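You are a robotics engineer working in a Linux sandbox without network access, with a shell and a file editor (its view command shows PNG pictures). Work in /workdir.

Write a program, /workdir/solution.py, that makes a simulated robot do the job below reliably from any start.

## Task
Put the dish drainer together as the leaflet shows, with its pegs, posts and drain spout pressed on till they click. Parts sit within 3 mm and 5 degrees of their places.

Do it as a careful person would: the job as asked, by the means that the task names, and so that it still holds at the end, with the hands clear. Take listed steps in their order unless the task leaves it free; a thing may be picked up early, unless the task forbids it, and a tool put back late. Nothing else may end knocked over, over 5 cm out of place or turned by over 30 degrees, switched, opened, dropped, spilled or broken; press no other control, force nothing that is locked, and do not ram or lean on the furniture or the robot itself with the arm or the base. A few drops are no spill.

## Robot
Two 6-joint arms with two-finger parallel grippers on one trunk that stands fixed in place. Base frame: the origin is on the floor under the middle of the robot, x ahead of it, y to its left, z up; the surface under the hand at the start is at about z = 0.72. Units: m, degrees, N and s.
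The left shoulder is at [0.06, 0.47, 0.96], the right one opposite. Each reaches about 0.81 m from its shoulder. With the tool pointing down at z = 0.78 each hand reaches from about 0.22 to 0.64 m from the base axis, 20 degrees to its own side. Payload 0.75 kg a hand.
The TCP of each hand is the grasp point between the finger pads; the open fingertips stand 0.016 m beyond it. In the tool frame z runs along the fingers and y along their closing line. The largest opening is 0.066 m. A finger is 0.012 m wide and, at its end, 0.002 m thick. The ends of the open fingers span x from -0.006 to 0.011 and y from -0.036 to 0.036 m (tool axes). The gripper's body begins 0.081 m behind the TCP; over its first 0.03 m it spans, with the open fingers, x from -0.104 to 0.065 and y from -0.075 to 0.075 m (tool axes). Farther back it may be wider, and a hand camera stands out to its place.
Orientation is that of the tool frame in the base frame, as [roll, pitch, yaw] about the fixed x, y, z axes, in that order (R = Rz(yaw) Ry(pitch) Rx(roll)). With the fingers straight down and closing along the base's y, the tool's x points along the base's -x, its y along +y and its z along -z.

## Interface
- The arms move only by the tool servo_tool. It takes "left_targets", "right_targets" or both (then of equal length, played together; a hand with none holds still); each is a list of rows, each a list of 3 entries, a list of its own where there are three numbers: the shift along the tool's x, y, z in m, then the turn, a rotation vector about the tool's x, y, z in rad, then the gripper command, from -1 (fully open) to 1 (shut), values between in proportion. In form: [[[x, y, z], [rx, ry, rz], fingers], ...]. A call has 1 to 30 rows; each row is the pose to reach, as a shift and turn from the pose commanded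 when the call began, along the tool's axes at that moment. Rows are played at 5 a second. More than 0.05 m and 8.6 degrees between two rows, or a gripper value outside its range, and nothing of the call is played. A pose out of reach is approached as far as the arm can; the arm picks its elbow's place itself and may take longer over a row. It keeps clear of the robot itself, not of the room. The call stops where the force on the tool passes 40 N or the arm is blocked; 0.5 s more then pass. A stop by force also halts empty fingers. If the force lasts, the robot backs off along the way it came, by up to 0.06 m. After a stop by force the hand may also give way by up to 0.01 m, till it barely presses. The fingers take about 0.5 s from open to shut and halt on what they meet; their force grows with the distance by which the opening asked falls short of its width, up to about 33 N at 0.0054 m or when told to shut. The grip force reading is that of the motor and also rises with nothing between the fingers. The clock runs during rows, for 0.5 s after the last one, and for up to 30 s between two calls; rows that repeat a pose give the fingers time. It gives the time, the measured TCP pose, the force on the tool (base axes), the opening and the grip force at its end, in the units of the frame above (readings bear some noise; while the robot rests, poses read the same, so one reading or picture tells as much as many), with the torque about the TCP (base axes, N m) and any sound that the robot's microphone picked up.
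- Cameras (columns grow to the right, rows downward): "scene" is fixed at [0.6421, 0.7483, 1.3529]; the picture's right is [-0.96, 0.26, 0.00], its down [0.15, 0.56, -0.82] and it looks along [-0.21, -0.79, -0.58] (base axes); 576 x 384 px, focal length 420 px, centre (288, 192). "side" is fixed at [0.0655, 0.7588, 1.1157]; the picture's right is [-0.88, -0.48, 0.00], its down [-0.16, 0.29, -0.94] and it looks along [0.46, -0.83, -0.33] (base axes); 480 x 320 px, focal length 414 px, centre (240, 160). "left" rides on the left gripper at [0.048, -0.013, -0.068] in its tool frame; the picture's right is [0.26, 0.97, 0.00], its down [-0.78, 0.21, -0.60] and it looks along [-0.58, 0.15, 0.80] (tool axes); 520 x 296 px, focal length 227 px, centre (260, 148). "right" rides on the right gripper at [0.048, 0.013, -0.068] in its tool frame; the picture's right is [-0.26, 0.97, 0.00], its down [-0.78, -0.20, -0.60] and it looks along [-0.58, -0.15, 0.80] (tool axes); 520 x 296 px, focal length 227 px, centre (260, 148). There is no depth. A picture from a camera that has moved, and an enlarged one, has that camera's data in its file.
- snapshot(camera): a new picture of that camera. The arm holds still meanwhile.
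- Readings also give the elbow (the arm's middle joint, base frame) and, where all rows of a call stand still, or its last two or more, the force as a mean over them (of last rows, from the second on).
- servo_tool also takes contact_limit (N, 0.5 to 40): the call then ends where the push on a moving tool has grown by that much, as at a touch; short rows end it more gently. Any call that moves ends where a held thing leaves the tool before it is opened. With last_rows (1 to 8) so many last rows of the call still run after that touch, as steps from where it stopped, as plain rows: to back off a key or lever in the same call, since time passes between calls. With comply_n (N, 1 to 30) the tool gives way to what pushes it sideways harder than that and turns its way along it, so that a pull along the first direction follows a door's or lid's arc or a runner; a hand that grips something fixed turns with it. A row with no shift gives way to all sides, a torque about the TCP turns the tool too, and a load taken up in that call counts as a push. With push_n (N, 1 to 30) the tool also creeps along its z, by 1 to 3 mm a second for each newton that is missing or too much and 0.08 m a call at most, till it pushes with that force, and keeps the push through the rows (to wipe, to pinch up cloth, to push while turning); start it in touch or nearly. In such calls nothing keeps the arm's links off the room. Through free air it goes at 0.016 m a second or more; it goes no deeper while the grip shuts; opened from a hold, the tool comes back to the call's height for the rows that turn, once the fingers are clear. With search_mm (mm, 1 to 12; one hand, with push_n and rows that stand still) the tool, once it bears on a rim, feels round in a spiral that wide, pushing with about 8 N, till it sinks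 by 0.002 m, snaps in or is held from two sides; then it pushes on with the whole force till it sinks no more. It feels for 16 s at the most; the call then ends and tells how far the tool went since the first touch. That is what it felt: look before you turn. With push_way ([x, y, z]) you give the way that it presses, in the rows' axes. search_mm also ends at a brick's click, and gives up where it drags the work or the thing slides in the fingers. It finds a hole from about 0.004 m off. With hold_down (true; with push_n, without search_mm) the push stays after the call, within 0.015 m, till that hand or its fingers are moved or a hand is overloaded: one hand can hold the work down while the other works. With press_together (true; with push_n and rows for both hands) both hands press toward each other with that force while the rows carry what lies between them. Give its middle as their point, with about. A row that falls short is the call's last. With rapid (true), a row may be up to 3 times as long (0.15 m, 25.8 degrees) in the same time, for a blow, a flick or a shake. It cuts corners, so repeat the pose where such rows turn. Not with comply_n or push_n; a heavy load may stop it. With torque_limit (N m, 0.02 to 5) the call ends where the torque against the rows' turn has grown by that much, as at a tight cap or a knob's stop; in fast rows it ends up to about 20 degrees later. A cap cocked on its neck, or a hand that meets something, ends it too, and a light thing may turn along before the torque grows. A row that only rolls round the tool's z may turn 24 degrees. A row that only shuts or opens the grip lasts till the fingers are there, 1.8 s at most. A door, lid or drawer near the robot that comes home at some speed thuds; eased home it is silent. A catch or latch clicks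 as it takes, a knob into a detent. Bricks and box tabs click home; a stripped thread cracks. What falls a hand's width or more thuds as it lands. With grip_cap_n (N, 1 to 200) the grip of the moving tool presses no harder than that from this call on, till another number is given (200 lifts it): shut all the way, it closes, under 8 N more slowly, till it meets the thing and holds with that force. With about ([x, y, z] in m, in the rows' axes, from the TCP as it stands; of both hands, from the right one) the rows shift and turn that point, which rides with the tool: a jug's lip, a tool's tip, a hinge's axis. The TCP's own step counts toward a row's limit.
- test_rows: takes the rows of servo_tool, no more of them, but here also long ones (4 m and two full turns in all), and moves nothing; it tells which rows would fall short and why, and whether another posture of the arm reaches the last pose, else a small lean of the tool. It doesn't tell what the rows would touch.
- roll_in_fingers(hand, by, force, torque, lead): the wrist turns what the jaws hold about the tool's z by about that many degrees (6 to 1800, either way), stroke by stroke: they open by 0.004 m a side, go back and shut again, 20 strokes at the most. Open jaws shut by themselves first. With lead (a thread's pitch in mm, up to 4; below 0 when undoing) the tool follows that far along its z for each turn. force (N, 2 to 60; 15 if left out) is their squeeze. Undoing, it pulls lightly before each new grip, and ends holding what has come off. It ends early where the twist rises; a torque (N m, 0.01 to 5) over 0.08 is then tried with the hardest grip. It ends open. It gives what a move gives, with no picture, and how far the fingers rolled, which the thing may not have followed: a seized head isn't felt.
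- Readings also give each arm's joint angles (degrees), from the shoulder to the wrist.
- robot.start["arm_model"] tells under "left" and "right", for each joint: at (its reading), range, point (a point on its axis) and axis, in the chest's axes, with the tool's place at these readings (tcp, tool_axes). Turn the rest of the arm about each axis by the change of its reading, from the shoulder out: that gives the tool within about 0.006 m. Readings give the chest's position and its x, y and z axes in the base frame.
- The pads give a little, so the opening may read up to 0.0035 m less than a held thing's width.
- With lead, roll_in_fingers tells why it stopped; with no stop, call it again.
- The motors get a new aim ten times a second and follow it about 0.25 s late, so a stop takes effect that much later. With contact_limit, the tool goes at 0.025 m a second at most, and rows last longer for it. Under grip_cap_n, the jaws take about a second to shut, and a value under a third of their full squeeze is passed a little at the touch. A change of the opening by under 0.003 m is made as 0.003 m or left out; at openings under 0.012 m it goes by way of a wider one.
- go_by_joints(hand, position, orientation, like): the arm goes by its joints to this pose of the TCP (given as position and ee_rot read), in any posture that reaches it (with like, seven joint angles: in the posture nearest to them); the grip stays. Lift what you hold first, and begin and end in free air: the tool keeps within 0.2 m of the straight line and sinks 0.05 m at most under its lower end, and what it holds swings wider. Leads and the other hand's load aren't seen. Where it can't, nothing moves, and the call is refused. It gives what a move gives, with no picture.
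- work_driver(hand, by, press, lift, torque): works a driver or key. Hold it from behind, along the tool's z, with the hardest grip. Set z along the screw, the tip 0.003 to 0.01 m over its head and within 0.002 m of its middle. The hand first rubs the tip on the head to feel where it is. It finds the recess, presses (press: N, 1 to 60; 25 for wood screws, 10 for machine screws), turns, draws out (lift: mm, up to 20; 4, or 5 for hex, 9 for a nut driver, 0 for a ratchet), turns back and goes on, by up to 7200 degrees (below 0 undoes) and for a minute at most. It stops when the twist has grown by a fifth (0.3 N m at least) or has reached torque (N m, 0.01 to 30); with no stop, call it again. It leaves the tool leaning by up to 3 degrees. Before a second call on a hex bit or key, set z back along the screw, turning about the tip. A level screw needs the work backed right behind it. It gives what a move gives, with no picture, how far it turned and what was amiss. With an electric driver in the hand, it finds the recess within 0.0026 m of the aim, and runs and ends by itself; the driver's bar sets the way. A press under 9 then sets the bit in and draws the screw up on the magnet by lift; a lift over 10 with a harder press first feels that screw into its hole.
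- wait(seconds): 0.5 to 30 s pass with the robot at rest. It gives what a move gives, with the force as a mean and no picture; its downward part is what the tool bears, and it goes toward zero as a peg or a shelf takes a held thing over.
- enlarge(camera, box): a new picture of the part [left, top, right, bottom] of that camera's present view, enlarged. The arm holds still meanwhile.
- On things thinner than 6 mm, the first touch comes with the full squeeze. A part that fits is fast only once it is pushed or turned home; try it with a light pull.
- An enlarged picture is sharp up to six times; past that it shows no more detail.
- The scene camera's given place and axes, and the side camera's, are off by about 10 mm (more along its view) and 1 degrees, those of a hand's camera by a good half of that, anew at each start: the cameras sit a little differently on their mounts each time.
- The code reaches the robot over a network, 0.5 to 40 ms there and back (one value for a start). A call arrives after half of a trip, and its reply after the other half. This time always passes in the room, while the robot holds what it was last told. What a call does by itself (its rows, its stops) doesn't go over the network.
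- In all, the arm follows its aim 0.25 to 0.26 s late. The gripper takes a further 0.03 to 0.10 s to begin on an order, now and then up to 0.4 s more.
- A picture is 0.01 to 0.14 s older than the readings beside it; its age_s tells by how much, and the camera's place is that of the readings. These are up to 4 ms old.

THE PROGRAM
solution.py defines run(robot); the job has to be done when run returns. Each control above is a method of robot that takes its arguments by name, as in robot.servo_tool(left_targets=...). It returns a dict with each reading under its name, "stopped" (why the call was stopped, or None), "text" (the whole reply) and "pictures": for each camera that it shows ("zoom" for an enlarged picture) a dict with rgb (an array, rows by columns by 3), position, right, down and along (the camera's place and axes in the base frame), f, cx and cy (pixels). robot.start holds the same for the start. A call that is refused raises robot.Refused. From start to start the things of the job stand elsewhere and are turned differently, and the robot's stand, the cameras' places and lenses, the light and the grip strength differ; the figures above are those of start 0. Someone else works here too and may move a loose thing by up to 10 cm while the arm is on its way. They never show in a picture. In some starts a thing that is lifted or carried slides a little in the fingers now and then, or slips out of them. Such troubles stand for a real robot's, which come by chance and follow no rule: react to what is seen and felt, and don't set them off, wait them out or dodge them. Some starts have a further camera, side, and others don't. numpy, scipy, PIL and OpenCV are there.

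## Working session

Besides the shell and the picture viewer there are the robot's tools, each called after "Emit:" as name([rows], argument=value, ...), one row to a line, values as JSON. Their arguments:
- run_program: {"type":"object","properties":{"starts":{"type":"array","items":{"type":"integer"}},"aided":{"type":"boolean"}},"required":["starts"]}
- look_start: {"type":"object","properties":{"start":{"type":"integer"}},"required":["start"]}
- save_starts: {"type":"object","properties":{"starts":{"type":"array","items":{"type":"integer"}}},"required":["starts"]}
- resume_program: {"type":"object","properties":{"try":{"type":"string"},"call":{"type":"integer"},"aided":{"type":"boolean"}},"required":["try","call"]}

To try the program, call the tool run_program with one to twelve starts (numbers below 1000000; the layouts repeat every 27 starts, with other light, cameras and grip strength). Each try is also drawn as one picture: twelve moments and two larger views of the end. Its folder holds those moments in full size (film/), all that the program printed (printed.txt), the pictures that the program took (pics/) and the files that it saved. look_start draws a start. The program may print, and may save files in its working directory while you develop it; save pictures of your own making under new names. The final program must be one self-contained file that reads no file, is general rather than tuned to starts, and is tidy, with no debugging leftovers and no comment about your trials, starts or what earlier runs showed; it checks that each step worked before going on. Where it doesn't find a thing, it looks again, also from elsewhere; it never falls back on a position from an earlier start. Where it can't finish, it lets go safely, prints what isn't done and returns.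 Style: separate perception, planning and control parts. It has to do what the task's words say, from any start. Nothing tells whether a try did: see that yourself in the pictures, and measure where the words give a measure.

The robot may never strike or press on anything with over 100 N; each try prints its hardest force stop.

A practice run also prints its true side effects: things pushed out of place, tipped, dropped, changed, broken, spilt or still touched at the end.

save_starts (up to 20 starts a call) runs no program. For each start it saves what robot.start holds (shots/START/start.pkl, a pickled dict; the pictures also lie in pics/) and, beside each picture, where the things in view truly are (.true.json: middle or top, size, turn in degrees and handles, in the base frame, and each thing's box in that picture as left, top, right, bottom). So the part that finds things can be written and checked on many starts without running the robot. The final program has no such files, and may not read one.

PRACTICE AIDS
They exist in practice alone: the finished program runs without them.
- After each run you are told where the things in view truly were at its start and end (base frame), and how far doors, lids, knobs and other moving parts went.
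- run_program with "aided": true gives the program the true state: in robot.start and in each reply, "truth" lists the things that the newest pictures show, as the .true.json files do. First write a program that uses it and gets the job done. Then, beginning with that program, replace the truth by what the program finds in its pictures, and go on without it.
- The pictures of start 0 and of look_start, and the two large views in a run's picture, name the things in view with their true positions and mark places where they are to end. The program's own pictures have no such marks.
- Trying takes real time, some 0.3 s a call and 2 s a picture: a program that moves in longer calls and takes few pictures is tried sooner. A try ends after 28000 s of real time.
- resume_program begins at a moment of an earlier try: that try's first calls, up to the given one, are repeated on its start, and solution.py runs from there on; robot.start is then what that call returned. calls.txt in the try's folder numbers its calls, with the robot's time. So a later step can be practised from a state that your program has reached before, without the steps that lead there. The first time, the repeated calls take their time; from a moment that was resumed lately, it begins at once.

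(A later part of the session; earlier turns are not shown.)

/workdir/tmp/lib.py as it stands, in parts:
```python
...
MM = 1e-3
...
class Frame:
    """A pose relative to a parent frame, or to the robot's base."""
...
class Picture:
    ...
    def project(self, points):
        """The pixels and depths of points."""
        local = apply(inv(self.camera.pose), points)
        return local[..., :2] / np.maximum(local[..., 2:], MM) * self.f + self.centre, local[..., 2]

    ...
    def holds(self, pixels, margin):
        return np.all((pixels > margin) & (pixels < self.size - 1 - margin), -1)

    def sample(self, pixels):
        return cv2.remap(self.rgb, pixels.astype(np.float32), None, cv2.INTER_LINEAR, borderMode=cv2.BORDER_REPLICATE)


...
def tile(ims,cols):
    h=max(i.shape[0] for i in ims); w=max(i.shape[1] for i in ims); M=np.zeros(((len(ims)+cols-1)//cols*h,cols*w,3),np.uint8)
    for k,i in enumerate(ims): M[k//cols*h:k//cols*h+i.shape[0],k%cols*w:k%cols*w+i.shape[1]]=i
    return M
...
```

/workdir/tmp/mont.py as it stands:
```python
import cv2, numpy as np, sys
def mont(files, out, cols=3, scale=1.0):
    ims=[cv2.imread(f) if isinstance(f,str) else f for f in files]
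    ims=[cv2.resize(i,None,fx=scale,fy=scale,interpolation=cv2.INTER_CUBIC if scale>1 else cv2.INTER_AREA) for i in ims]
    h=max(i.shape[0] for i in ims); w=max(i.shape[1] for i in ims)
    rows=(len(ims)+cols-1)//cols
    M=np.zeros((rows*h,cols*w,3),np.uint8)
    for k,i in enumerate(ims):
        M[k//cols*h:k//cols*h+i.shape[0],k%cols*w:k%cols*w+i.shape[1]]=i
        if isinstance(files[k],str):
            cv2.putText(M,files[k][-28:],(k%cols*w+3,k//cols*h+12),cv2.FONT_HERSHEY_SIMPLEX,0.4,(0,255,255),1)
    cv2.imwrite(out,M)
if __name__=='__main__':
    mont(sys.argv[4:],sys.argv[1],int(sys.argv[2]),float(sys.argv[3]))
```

```bash
cd /workdir; f=runs/017_start1/printed.txt; grep -v '^$' $f | sed -n '/===== 7/,$p' | sed 's/truth-est.*//; s/  */ /g' | cut -c1-130 | grep -v "aim\|sink" | head -70;  grep -v '^$' runs/017_start9/printed.txt | sed 's/truth-est.*//; s/  */ /g' | cut -c1-160 | head -42; grep "===== 7" runs/017_start9/printed.txt
```

```text
===== 7 cup l tilt 10 roll -0 q [11, 30, 104, -6, 56, -35] at [0, 0, 60] -> l tilt 10 roll 0 q [-51, 57, 47, -5, 70, -137]
[245s L45] LIFTED w 55.0 F [-2. -0. -5.] off [-5.2 -4.22 31.15] [-0.72 0.48 0.16] sup 0.52/403 
[268s L47] peck w 55.0 F [0. 1. 3.] off [ 0.61 -0.82 12.55] [-0.12 -0.25 -0.07] sup 0.61/63 
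[269s L47] peck w 55.0 F [ 2. -2. 5.] off [ 0.74 -1.11 12.56] [-0.21 -0.28 -0.05] sup 0.61/63 
[269s L47] peck w 55.0 F [ 2. -3. 7.] off [ 0.76 -2.08 12.21] [-0.44 -0.26 0.04] sup 0.61/63 
[269s L48] seen w 55.0 F [ 2. -3. 7.] off [ 0.8 -1.78 12.65] [-0.26 -0.28 -0.04] sup 0.50/92 
[271s L49] peck w 55.0 F [ 9. -12. 0.] off [ 0.57 -1.26 13.24] [-0.11 -0. 0.2 ] sup 0.60/77 
[272s L49] peck w 55.0 F [-2. 2. 3.] off [ 0.72 -1.8 13.12] [-0.5 0. 0.32] sup 0.60/77 
[272s L50] seen w 55.0 F [-2. 2. 3.] off [ 0.71 -1.87 12.97] [-0.52 -0.03 0.21] sup 0.48/90 
[274s L51] peck w 55.0 F [-10. 13. 0.] off [-0.25 0.09 10.41] [ 0.11 -0.08 -0.12] sup 0.51/87 
[275s L51] peck w 55.0 F [-7. 9. 0.] off [-0.23 0.07 8.18] [ 0.18 -0. -0.06] sup 0.51/87 
[275s L52] seen w 55.0 F [-7. 9. 0.] off [ 0.01 -0.65 7.68] [-0.89 -0.06 -0.05] sup 0.51/103 
[279s L53] sunk w 55.0 F [-6. 6. 3.] off [-0.59 0.57 0.17] [ 0.61 0.32 -0.07] sup 0.32/409 
[280s L53] relaxed w 55.0 F [ 10. -13. -0.] off [ 0.18 -0.1 -0.26] [ 0.2 0.13 -0.14] sup 0.32/409 
[284s L54] RELEASED w 65.9 F [-1. 1. -5.] off [ 0.43 -0.74 0.89] [-0.5 -0.3 -0.24] sup 0.34/431 
===== 8 divider l tilt 20 roll 1 q [-26, 7, 138, 28, 48, 46] at [0, 0, 85] -> l tilt 20 roll -0 q [-48, 48, 61, -14, 58, -129]
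[324s L57] LIFTED w 10.9 F [-1. 0. -4.] off [-3.56 0.78 32.5 ] [-0.36 0.59 -0.96] sup 0.61/245 
[351s L59] peck w 10.9 F [-1. 1. 1.] off [ 0.13 -0.1 67.12] [-0.06 0.02 0.1 ] sup 0.72/68 
[352s L59] peck w 10.9 F [ 3. -4. 2.] off [ 0.16 -0.96 63.52] [-0.09 0.04 0.26] sup 0.72/68 
[352s L60] seen w 10.9 F [ 3. -4. 2.] off [ 0.13 -0.57 63.74] [0.21 0.2 0.42] sup 0.61/84 
[363s L61] sunk w 10.9 F [ 6. -9. 7.] off [0.09 1.6 0.87] [ 0.82 -0.35 0.31] sup 0.35/154 
[364s L61] relaxed w 10.9 F [-6. 6. 1.] off [0.38 1.49 0.96] [0.34 0.11 0.05] sup 0.35/154 
[368s L62] RELEASED w 23.7 F [ 8. -11. -2.] off [-0.51 1.01 0.37] [ 0.28 -0.06 0.05] sup 0.46/167 
===== 9 spout r tilt 7 roll 0 q [30, 63, 47, 0, 61, -10] at [-2, 0, 8] >> r tilt 75 roll -5 q [39, 42, 77, 94, 47, 68] | l tilt 75
[401s L65] LIFTED w 19.8 F [10. 6. -4.] off [-33.07 1.44 -2.88] [ 0.27 -0.97 0.14] sup 0.77/160 
[428s L69] PASSED w 15.7 F [-4. 3. 0.] off [-2.81 1.37 1.57] [-0.36 -0.22 0.39] sup 0.72/191 
[464s L71] peck w 15.7 F [ 5. -15. 0.] off [ 0.05 -0.79 12.47] [ 0. 0.04 -0.04] sup 0.69/24 
[465s L71] peck w 15.7 F [ 5. -14. 0.] off [-0.01 -0.13 10.11] [ 0.11 -0.12 -0.02] sup 0.69/24 
[465s L72] seen w 15.7 F [ 5. -14. 0.] off [0.19 0.02 9.95] [ 0.16 0.05 -0.01] sup 0.71/66 
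[469s L73] sunk w 15.7 F [-2. 0. -1.] off [1.35 0.62 0.51] [ 0.15 -0.38 0.02] sup 0.67/74 
[470s L74] press 9 w 15.7 F [ 2. -15. -0.] off [ 0.55 1.07 -3.5 ] [-0.3 -0.39 -0.07] sup 0.74/53 
[470s L75] press 13 w 15.7 F [ 2. -13. -0.] off [ -1.79 -4.52 -13.54] [ 0.66 -2.9 -0.34] sup 0.66/41 
[471s L76] press 17 w 15.7 F [ 3. -14. -0.] off [ -3.41 -7.11 -26.09] [ 0.07 -2.9 -0.05] sup 0.48/42 
[472s L77] press 21 w 15.7 F [ 2. -13. 1.] off [ -6.54 -11.21 -45.24] [ 0.79 -2.22 -0.2 ] sup 0.45/33 
[473s L78] press 25 w 15.7 F [ 1. -18. 0.] off [ -4.52 -7.72 -61.66] [ 1.1 -2.39 -0.16] sup 0.45/29 
[474s L79] press 29 w 15.7 F [ -3. -26. -0.] off [ 3.25 3.43 -67.69] [-0.38 -3.05 -0.31] sup 0.45/50 
 TEXT ['heard: snap']
[475s L80] press 33 w 16.6 F [ -3. -26. 0.] off [ 2.48 6.13 -76. ] [-0.59 -1.71 -0.28] sup 0.17/52 
[476s L80] relaxed w 15.4 F [ 1. -7. -3.] off [ 1.16 4.25 -76.95] [-0.41 -0.16 -0.38] sup 0.17/52 
[480s L81] RELEASED w 28.2 F [ 2. -6. -6.] off [ 3.26 2.59 -76.88] [ 0.01 -0.08 -0.61] sup 0.02/72 
===== 10 post r tilt 30 roll -0 q [46, 37, 93, -40, 32, 74] at [1, 0, 58] >> r tilt 50 roll 0 q [40, 18, 102, 61, 40, -95] | l til
[510s L84] LIFTED w 14.4 F [-1. 1. -5.] off [-0.56 -3.05 30.62] [-0.03 -0.51 -0.53] sup 0.60/151 
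[542s L88] PASSED w 14.1 F [ 0. -2. -0.] off [-0.72 -3.8 3.58] [-1.27 0.34 0.52] sup 0.64/222 
 TEXT ['the left wrist leant on something, up to 6 N']
 TEXT ['the left wrist leant on something, up to 7 N']
[578s L90] peck w 14.1 F [-7. 8. 9.] off [-0.22 -0.44 14.09] [ 0.26 -0.04 0.15] sup 0.60/92 
 TEXT ['the left wrist leant on something, up to 4 N']
[578s L90] peck w 14.4 F [-7. 8. 9.] off [-0.53 -0.37 14.09] [0.41 0.14 0.29] sup 0.60/92 
 TEXT ['the left wrist leant on something, up to 6 N']
[579s L90] peck w 14.4 F [-13. 14. 14.] off [-1.02 0.21 13.67] [0.85 0.43 0.68] sup 0.60/92 
[579s L91] seen w 14.4 F [-13. 14. 14.] off [-1.21 -0.08 13.78] [0.49 0.33 1.16] sup 0.59/96 
[582s L92] peck w 14.4 F [-4. 5. 4.] off [-0.01 -0.45 12.87] [-0.2 0. -0.11] sup 0.59/96 
[583s L92] peck w 14.4 F [-4. 5. 4.] off [-0.16 0.17 12.76] [-0.05 0. -0.08] sup 0.59/96 
 TEXT ['the left wrist leant on something, up to 4 N']
[583s L92] peck w 14.4 F [-6. 7. 7.] off [-0.49 1.4 11.54] [ 0.42 -0.01 0.03] sup 0.59/96 
[583s L93] seen w 14.4 F [-6. 7. 7.] off [-0.25 1.38 11.82] [0.36 0.1 0.17] sup 0.63/94 
 TEXT ['the left wrist leant on something, up to 5 N']
 TEXT ['the left wrist leant on something, up to 6 N']
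[588s L94] sunk w 14.4 F [-6. 6. 6.] off [-0.57 0.28 0.28] [ 0.41 -0.46 -0.44] sup 0.62/188 
[589s L95] press 9 w 14.4 F [-5. 6. 5.] off [ 0.96 -6.8 -11.97] [-0.82 -1.29 0.72] sup 0.58/108 
[590s L96] press 13 w 14.4 F [-14. 14. 28.] off [ 1.4 -7.73 -14.85] [-1.07 -1.2 0.84] sup 0.54/108 
 TEXT ['stops so far: 1, the hardest at 40 N', 'stopped in row 1 (left hand): the force on the tool passed its limit at 40 N (the 
Traceback (most recent call last):
 File "solution.py", line 1605, in run
 H.put(part,base,local); done.append(part)
 ~~~~~^^^^^^^^^^^^^^^^^
===== 4 peg r tilt 20 roll 0 q [30, 48, 66, -11, 85, -30] at [0, -1, 70] -> r tilt 20 roll -0 q [51, 53, 54, -19, 63, -124]
[65s L7] LIFTED w 14.8 F [ 0. -0. -5.] off [-1.44 -1.64 33.15] [ 0.18 0.37 -0.25] sup 0.68/121 
[86s L9] aim w 14.8 F [-3. -6. 1.] off [-0.19 -0.74 18.52] [-0.06 -0.12 0.11] sup 0.82/106 
[87s L9] aim w 14.8 F [3. 2. 1.] off [ 0.69 -1.14 16.76] [-0.31 -0.21 0.15] sup 0.82/106 
[87s L9] aim w 14.8 F [-4. -5. 0.] off [ 0.27 -0.41 16.52] [-0.14 -0.11 0.09] sup 0.82/106 
[88s L9] peck w 14.8 F [-3. -4. 2.] off [ 0.46 -1.25 15.25] [-0.28 -0.17 0.14] sup 0.82/106 
[89s L9] peck w 14.8 F [1. 2. 2.] off [-0.04 -0.7 12.91] [-0.19 -0.04 -0.03] sup 0.82/106 
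[90s L9] peck w 14.8 F [0. 1. 6.] off [-0.07 -0.97 11.33] [-0.3 0.01 0.1 ] sup 0.82/106 
[90s L10] seen w 14.8 F [0. 1. 6.] off [ 0.03 -0.46 11.2 ] [0.08 0.02 0.09] sup 0.82/110 
[90s L10] sink 2 w 14.8 F [2. 2. 4.] off [-0.01 -0.76 10.82] [0.01 0.04 0.18] sup 0.82/110 
[91s L10] sink 1 w 14.8 F [4. 4. 6.] off [-0.33 -1.46 8.16] [-0.34 0.07 0.3 ] sup 0.82/110 
[92s L10] sink 3 w 14.8 F [-6. -8. 5.] off [-0.24 -1.51 7.97] [-0.34 0.07 0.3 ] sup 0.82/110 
[93s L10] sink 5 w 14.8 F [-1. -3. 6.] off [-0.32 -1.44 7.95] [-0.35 -0.02 -0.05] sup 0.82/110 
[93s L10] sink 4 w 14.8 F [-5. -9. 7.] off [-0.12 -1.43 6.83] [-0.24 0.02 -0.08] sup 0.82/110 
[94s L10] sink 6 w 14.8 F [-3. -4. 8.] off [-0.12 -1.43 6.74] [-0.21 -0.1 -0.15] sup 0.82/110 
[94s L11] sunk w 14.8 F [-3. -4. 8.] off [0.13 0.03 6.67] [ 0.92 -0.3 -0.26] sup 0.67/168 
[95s L12] press 9 w 14.8 F [7. 9. 5.] off [-0.02 -0.09 5.93] [ 0.31 -0.16 -0.11] sup 0.45/84 
[96s L13] press 13 w 14.8 F [6. 6. 8.] off [0.36 0.07 5.97] [ 0.2 -0.65 -0.26] sup 0.46/81 
[97s L14] press 17 w 14.8 F [ 4. 2. 16.] off [0.36 0.07 5.33] [ 0.01 -0.36 -0.05] sup 0.45/82 
[98s L15] press 21 w 14.8 F [-5. -8. 21.] off [0.86 0.27 4.42] [ 0.13 -0.75 -0.29] sup 0.46/83 
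 TEXT ['heard: snap']
[99s L16] press 25 w 14.8 F [-2. -6. 22.] off [ 0.15 -0.05 0.49] [-0.95 -0.15 -0.35] sup 0.42/84 
[100s L16] relaxed w 14.8 F [-2. -1. 4.] off [ 0.68 -0.26 0.16] [ 0. -0.04 -0.17] sup 0.42/84 
[104s L17] RELEASED w 27.8 F [10. 11. -2.] off [-0.04 -0.03 0.45] [-0.25 0.67 -0.18] sup 0.75/204 
===== 5 peg r tilt 0 roll -0 q [20, 33, 92, -2, 57, 17] at [0, 0, 70] -> r tilt 0 roll 0 q [52, 51, 55, -1, 76, 49]
[122s L20] LIFTED w 14.6 F [ 1. 0. -4.] off [-2.48 -2.57 34.73] [-0.55 0.24 -0.05] sup 0.66/206 
[134s L22] aim w 14.6 F [7. 8. 0.] off [ 0.75 -0.83 16.02] [ 0.13 -0.02 0.1 ] sup 0.70/153 
[134s L22] aim w 14.6 F [-4. -6. -1.] off [ 0.22 -1.19 15.67] [-0.2 -0.2 0.03] sup 0.70/153 
[135s L22] aim w 14.6 F [-7. -8. -0.] off [ 0.08 -1.32 15.77] [-0.23 -0.17 -0.07] sup 0.70/153 
[136s L22] aim w 14.6 F [-5. -6. 1.] off [ 0.08 -1.21 15.77] [-0.22 -0.17 -0.07] sup 0.70/153 
[136s L22] aim w 14.6 F [-5. -5. 1.] off [-0.93 0.35 15.92] [ 0.11 0.07 -0.18] sup 0.70/153 
[137s L22] peck w 14.6 F [ -8. -10. 1.] off [-0.49 0.82 13.82] [ 0.11 0.03 -0.17] sup 0.70/153 
[138s L22] peck w 14.6 F [-1. -2. 6.] off [-0.26 0.86 13.82] [ 0.14 0. -0.18] sup 0.70/153 
[139s L22] peck w 14.6 F [1. 1. 5.] off [-0.18 0.69 10.85] [ 0.28 -0.03 -0.22] sup 0.70/153 
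[139s L23] seen w 14.6 F [1. 1. 5.] off [ 0.06 0.34 11.15] [ 0. 0.03 -0.22] sup 0.68/158 
[140s L23] sink 2 w 14.6 F [-3. -5. 4.] off [ 0.05 0.33 10.85] [-0. 0.03 -0.22] sup 0.68/158 
[140s L23] sink 1 w 14.6 F [4. 5. 6.] off [ 0.08 -0.02 7.66] [ 0.1 -0.07 -0.24] sup 0.68/158 
[141s L23] sink 3 w 14.6 F [ -8. -11. 4.] off [0.15 0.04 7.54] [-0.01 0.02 -0.14] sup 0.68/158 
[142s L23] sink 2 w 14.6 F [ 5. 6. 10.] off [ 0.16 -0.25 5.94] [ 0.06 -0.06 0.05] sup 0.68/158 
[143s L23] sink 4 w 14.6 F [-7. -9. 6.] off [ 0.1 -0.14 5.94] [ 0.09 -0.02 0.05] sup 0.68/158 
[143s L23] sink 6 w 14.6 F [-2. -3. 5.] off [ 0.32 -0.1 5.55] [ 0.18 -0.11 0.04] sup 0.68/158 
[143s L24] sunk w 14.6 F [-2. -3. 5.] off [0.04 0.21 5.39] [0.34 0.01 0.09] sup 0.66/218 
===== 7 cup l tilt 40 roll 0 q [-63, 28, 148, 118, 39, 3] at [0, -1, 23] >> l tilt 40 roll -2 q [-52, 35, 77, -31, 41, -120] | r tilt 40 roll -2 q [42, 19, 95, 40, 46, -76] at [0, -12, 60] -> r tilt 40 roll 0 q [28, 41, 88, 53, 46, -103]
```

```bash
cd /workdir
ls runs/017_start9/*.jpg | tail -2; python3 - <<'EOF'
import pickle,numpy as np
np.set_printoptions(precision=2,suppress=True,linewidth=200)
for p in pickle.load(open('runs/017_start9/plays.pkl','rb'))[-9:]: print(p['side'],np.degrees(p['q']),np.degrees(p['c'][-1]-p['q']),p['F'])
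EOF
python3 tmp/mont.py tmp/v.png 1 1 $(ls runs/017_start9/*.jpg | tail -2 | head -1) $(ls runs/017_start9/film/* | tail -1); ls runs/017_start9/film/
```

```text
runs/017_start9/look041.jpg
runs/017_start9/look042.jpg
left [-70.11  13.46 138.95  95.95  36.74  -2.13] [ 8.93 21.45 28.14 34.89  3.63 25.66] [-0.9  0.3  1.8]
left [-70.11  13.47 138.96  95.96  36.73  -2.14] [10.13 24.42 31.51 39.58  4.21 28.56] [ 0.8 -0.3  3. ]
left [-69.14  14.36 138.79 101.51  35.67  -8.02] [13.54 30.91 33.16 45.08  6.45 33.23] [ 0.  -0.6  2.3]
left [-69.16  14.36 138.81 101.5   35.68  -8.02] [15.83 35.67 36.7  51.6   7.8  37.7 ] [ 1.1 -0.5  2.3]
left [-69.28  14.43 138.81 101.77  35.64  -8.03] [18.06 40.24 38.19 56.35  8.98 41.31] [ 0.3 -0.2  3.7]
left [-69.29  14.41 138.83 101.76  35.64  -8.03] [19.98 44.26 38.17 61.21 10.06 44.76] [ 0.2 -1.5  2.1]
left [-69.31  14.43 138.83 101.76  35.66  -8.05] [21.92 48.25 38.17 66.08 11.13 48.22] [ 1.1 -0.6  1. ]
left [-69.3   14.44 138.84 101.76  35.66  -8.05] [23.84 52.24 38.16 70.94 12.21 51.68] [ 0.9 -1.5  2.2]
left [-66.65  12.23 141.33  82.26  36.29  -3.64] [16.31 44.1  33.29 78.97  8.94 38.94] [ 0.5 -2.9 -4.6]
00_0s.png
01_12s.png
02_32s.png
03_50s.png
04_74s.png
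05_89s.png
06_111s.png
07_125s.png
08_147s.png
09_169s.png
10_199s.png
11_220s.png
```

View /workdir/tmp/v.png

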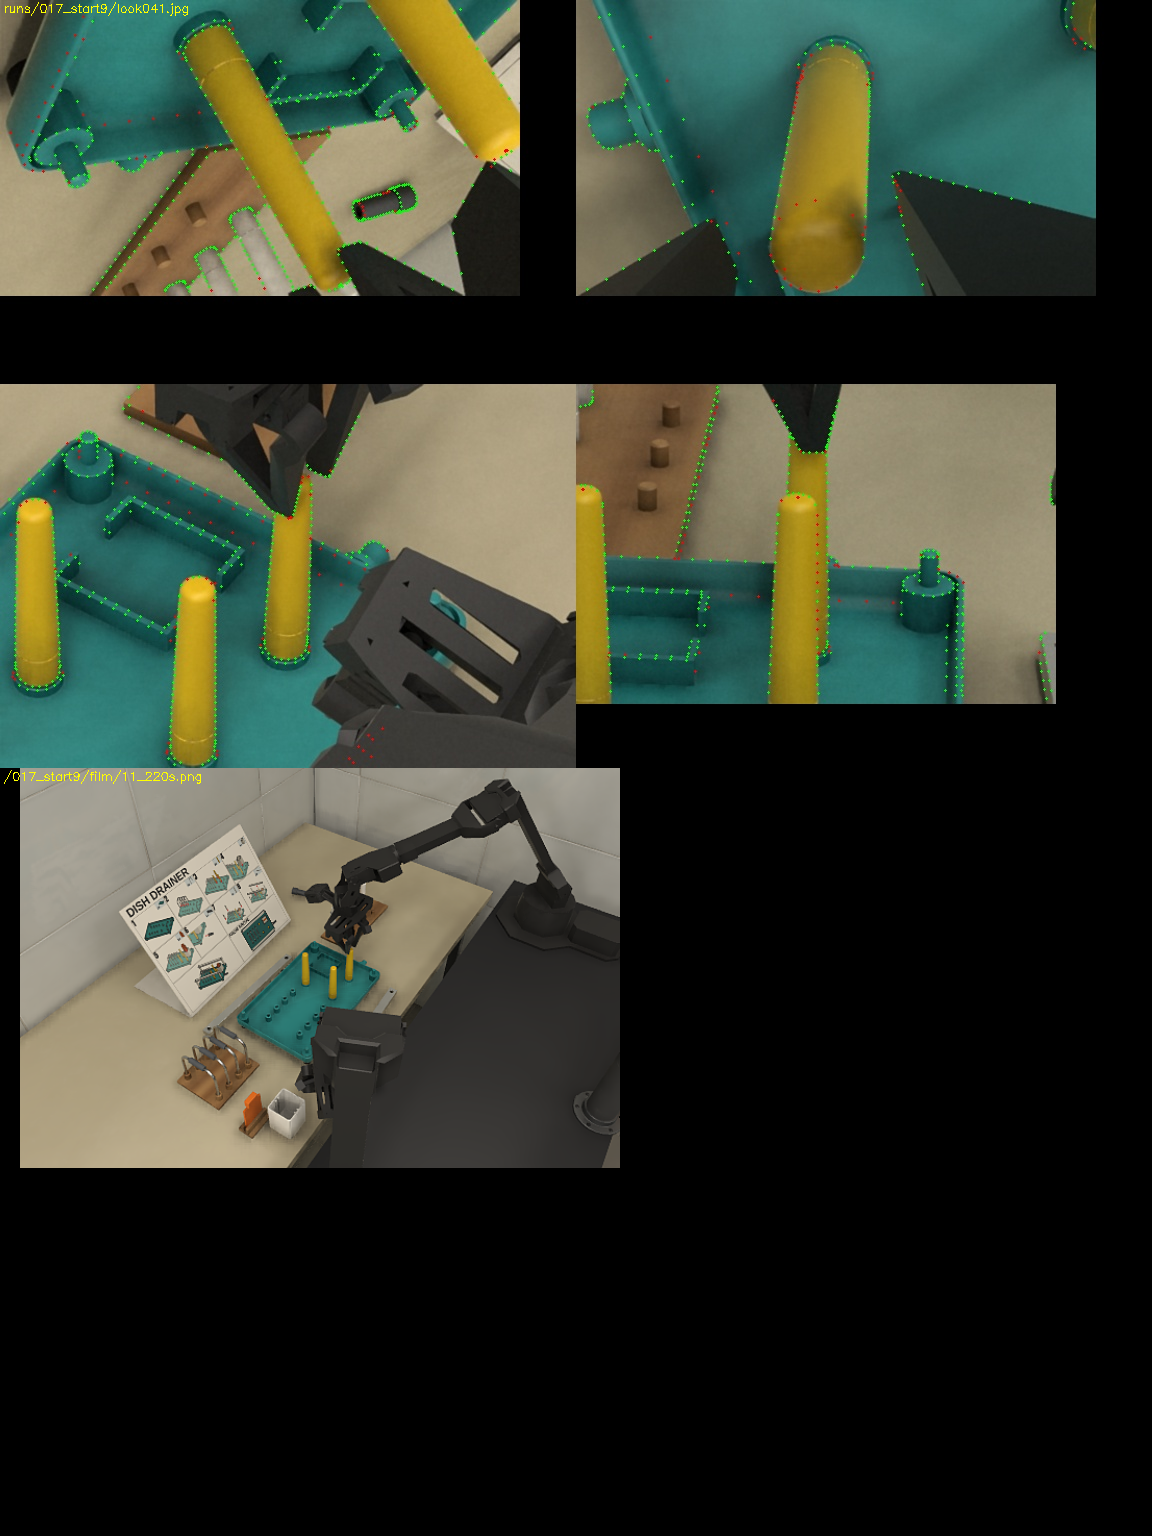

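```bash
cd /workdir; grep "TEXT" runs/017_start9/printed.txt | grep -v snap | head -3 | cut -c1-600; cat tmp/c5.py; sed -n 1,30p tmp/t1.py
```

```text
   TEXT ["left hand out of reach, approached as far as the arm can: row 21 (row 21: the arm would meet the robot's body; short by 0.012 m and 4.0 degrees)"]
   TEXT ["left hand out of reach, approached as far as the arm can: row 6 (row 6: the arm would meet the robot's body; short by 0.007 m and 2.0 degrees)"]
   TEXT ["left hand out of reach, approached as far as the arm can: row 1 (row 1: the arm would meet the robot's body; short by 0.022 m and 6.0 degrees)"]
from lib0 import *
from mont import mont
import pickle
par,out=pickle.load(open('ba.pkl','rb'))
V=[]
for st in (1,2):
    L,M,tr=pickle.load(open(f'../runs/005_start{st}/log.pkl','rb'))
    T=out[st]['W'][-1][1]
    for l,C in zip(L[1:],out[st]['Cs']): V.append((l['pic']['rgb'],inv(T)@C))
def ortho(o,u,v,ru,rv,step,S=500,grad=True):
    a,b=np.meshgrid(np.linspace(*ru,S),np.linspace(*rv,S))
    P=(np.array(o)+a[...,None]*u+b[...,None]*v)*MM; acc=0; W=1e-9
    for rgb,C in V:
        Lc=apply(inv(C),P); uv=(Lc[...,:2]/np.maximum(Lc[...,2:],1e-3)*453.72+[519.5,295.5]).astype(np.float32)
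        im=cv2.remap(rgb,uv[...,0],uv[...,1],cv2.INTER_CUBIC).astype(np.float32)
        w=cv2.erode((im.max(2)>50).astype(np.float32),np.ones((7,7)))/np.maximum(Lc[...,2],.05)**3
        if grad:
            g=cv2.GaussianBlur(np.log(im+10),(0,0),1); g=np.minimum(np.sqrt((np.gradient(g,axis=0)**2+np.gradient(g,axis=1)**2).sum(2)),0.1)[...,None]*np.ones(3)*3500
        else: g=im[:,:,::-1]
        acc=acc+g*w[...,None]; W=W+w[...,None]
    o=np.clip(acc/W,0,255).astype(np.uint8)
    for k in range(int(np.ceil(ru[0]/step))*step,ru[1],step):
        x=int(round((k-ru[0])/(ru[1]-ru[0])*(S-1))); o[::4,x]=(0,0,255); cv2.putText(o,str(k),(x,10),0,0.35,(0,255,255))
    for k in range(int(np.ceil(rv[0]/step))*step,rv[1],step):
        y=int(round((k-rv[0])/(rv[1]-rv[0])*(S-1))); o[y,::4]=(0,0,255); cv2.putText(o,str(k),(0,y),0,0.35,(0,255,255))
    return o
if __name__=='__main__':
    mont([ortho((32,-112,28),X,Y,(-40,40),(-40,40),10),ortho((-90,330,8),X,Y,(-40,40),(-40,40),10),ortho((-90,330,28),X,Y,(-40,40),(-40,40),10),
      ortho((0,0,0),X,Y,(-300,700),(-600,600),100,grad=False),ortho((0,0,5),X,Y,(100,700),(-300,300),50),ortho((0,0,250),X,Y,(100,700),(-300,300),50)],'a.png',3,1)
from lib import *
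import sys
def campose(p):
    u,_,v=np.linalg.svd(np.array([p['right'],p['down'],p['along']]).T); return pose(p['position'],u@v)
ims=[]; CAM={}
for st in range(27):
    s=pickle.load(open(f'../shots/{st}/start.pkl','rb'))
    things=[Thing(k,T) for k,T in truth_layout(st)]
    line=f'{st:2d} n={len(things)}'
    for c in ('scene','side','left','right'):
        b=Belief(); cam=b.track(Frame(campose(s['pictures'][c])),spread(12,1.2) if c[0]=='s' else spread(9,3))
        p=Picture(s['pictures'][c],cam); t=time.time()
        ms=fit(b,[p],things,things)
        sup,n=support(ms,things[0]); CAM[st,c]=(cam.pose,sup,n)
        line+=f' | {c} {sup:.2f} {n:3d} {time.time()-t:.2f}s'
        if st in(3,): ims+=draw(ms,[p],1.4)
    print(line)
cv2.imwrite('a.png',tile(ims,2)); pickle.dump(CAM,open('cams.pkl','wb'))
```

```bash
cd /workdir/tmp; cat > p1.py <<'EOF'
from lib import *
CAM=pickle.load(open('cams.pkl','rb'))
def ortho(views,o,u,v,ru,rv,step,S=(420,420)):
    a,b=np.meshgrid(np.linspace(*ru,S[0]),np.linspace(*rv,S[1]))
    P=(np.array(o)+a[...,None]*u+b[...,None]*v)*MM; acc=0; W=1e-9
    for st,c in views:
        s=pickle.load(open(f'../shots/{st}/start.pkl','rb')); p=Picture(s['pictures'][c],Frame(CAM[st,c][0])); px,d=p.project(P)
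        w=(p.holds(px,0)&(d>0))[...,None]; acc=acc+p.sample(px)[...,::-1]*w; W=W+w
    o=np.clip(255*(acc/W/255)**0.6,0,255).astype(np.uint8)
    for k in range(int(np.ceil(ru[0]/step))*step,ru[1],step):
        x=int(round((k-ru[0])/(ru[1]-ru[0])*(S[0]-1))); o[::4,x]=(0,0,255); cv2.putText(o,str(k),(x,10),0,0.35,(0,255,255))
    for k in range(int(np.ceil(rv[0]/step))*step,rv[1],step):
        y=int(round((k-rv[0])/(rv[1]-rv[0])*(S[1]-1))); o[y,::4]=(0,0,255); cv2.putText(o,str(k),(0,y),0,0.35,(0,255,255))
    return o
if __name__=='__main__':
  cv2.imwrite('v.png',tile([ortho([(s,c) for s in (0,2,7,16,17,14,23)],(0,0,833),X,Y,(-300,400),(-800,800),100,(300,500)) for c in ('scene','side','left')]+[ortho([(s,'scene') for s in (0,2,7,16,17,14,23)],(200,0,0),Y,-Z,(-800,800),(-1300,-500),100,(480,500))],4))
EOF
python3 p1.py; python3 mont.py a.png 1 1 ../runs/017_start1/look045.jpg
```

```text
(no output)
```

View /workdir/tmp/v.png

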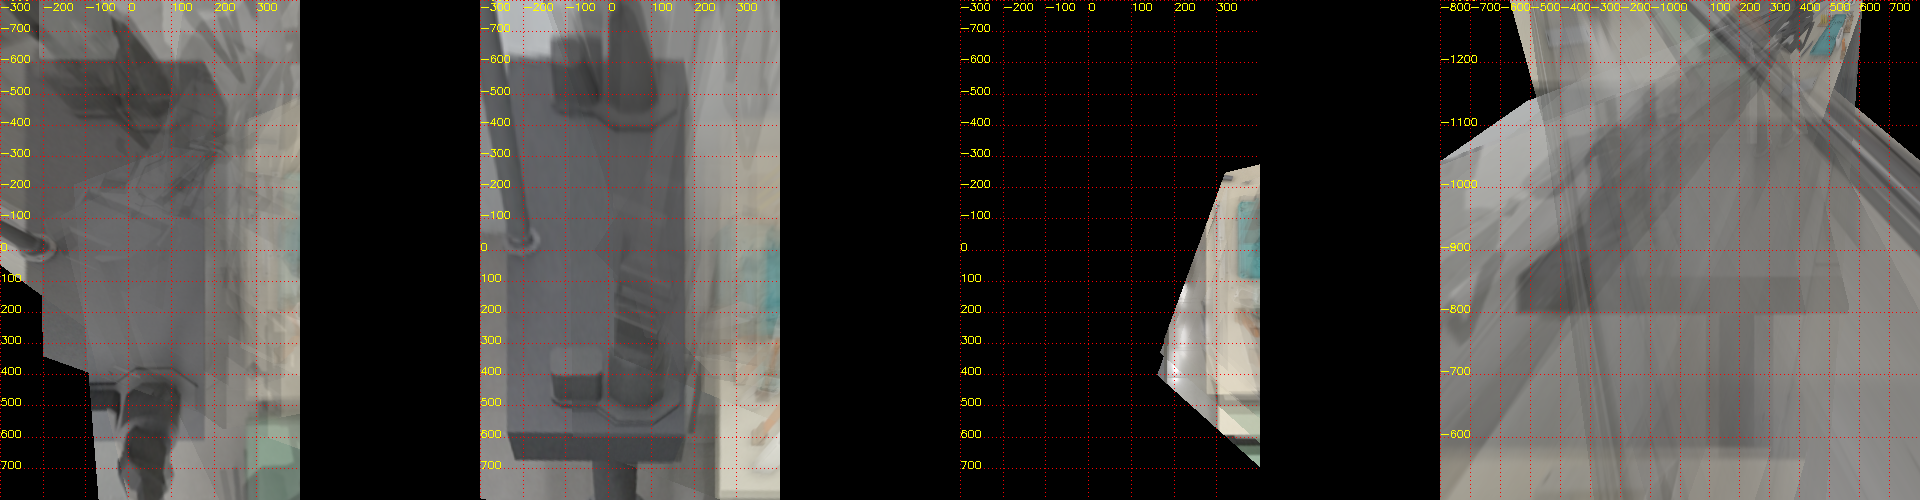

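View /workdir/runs/017_start1/look054.jpg

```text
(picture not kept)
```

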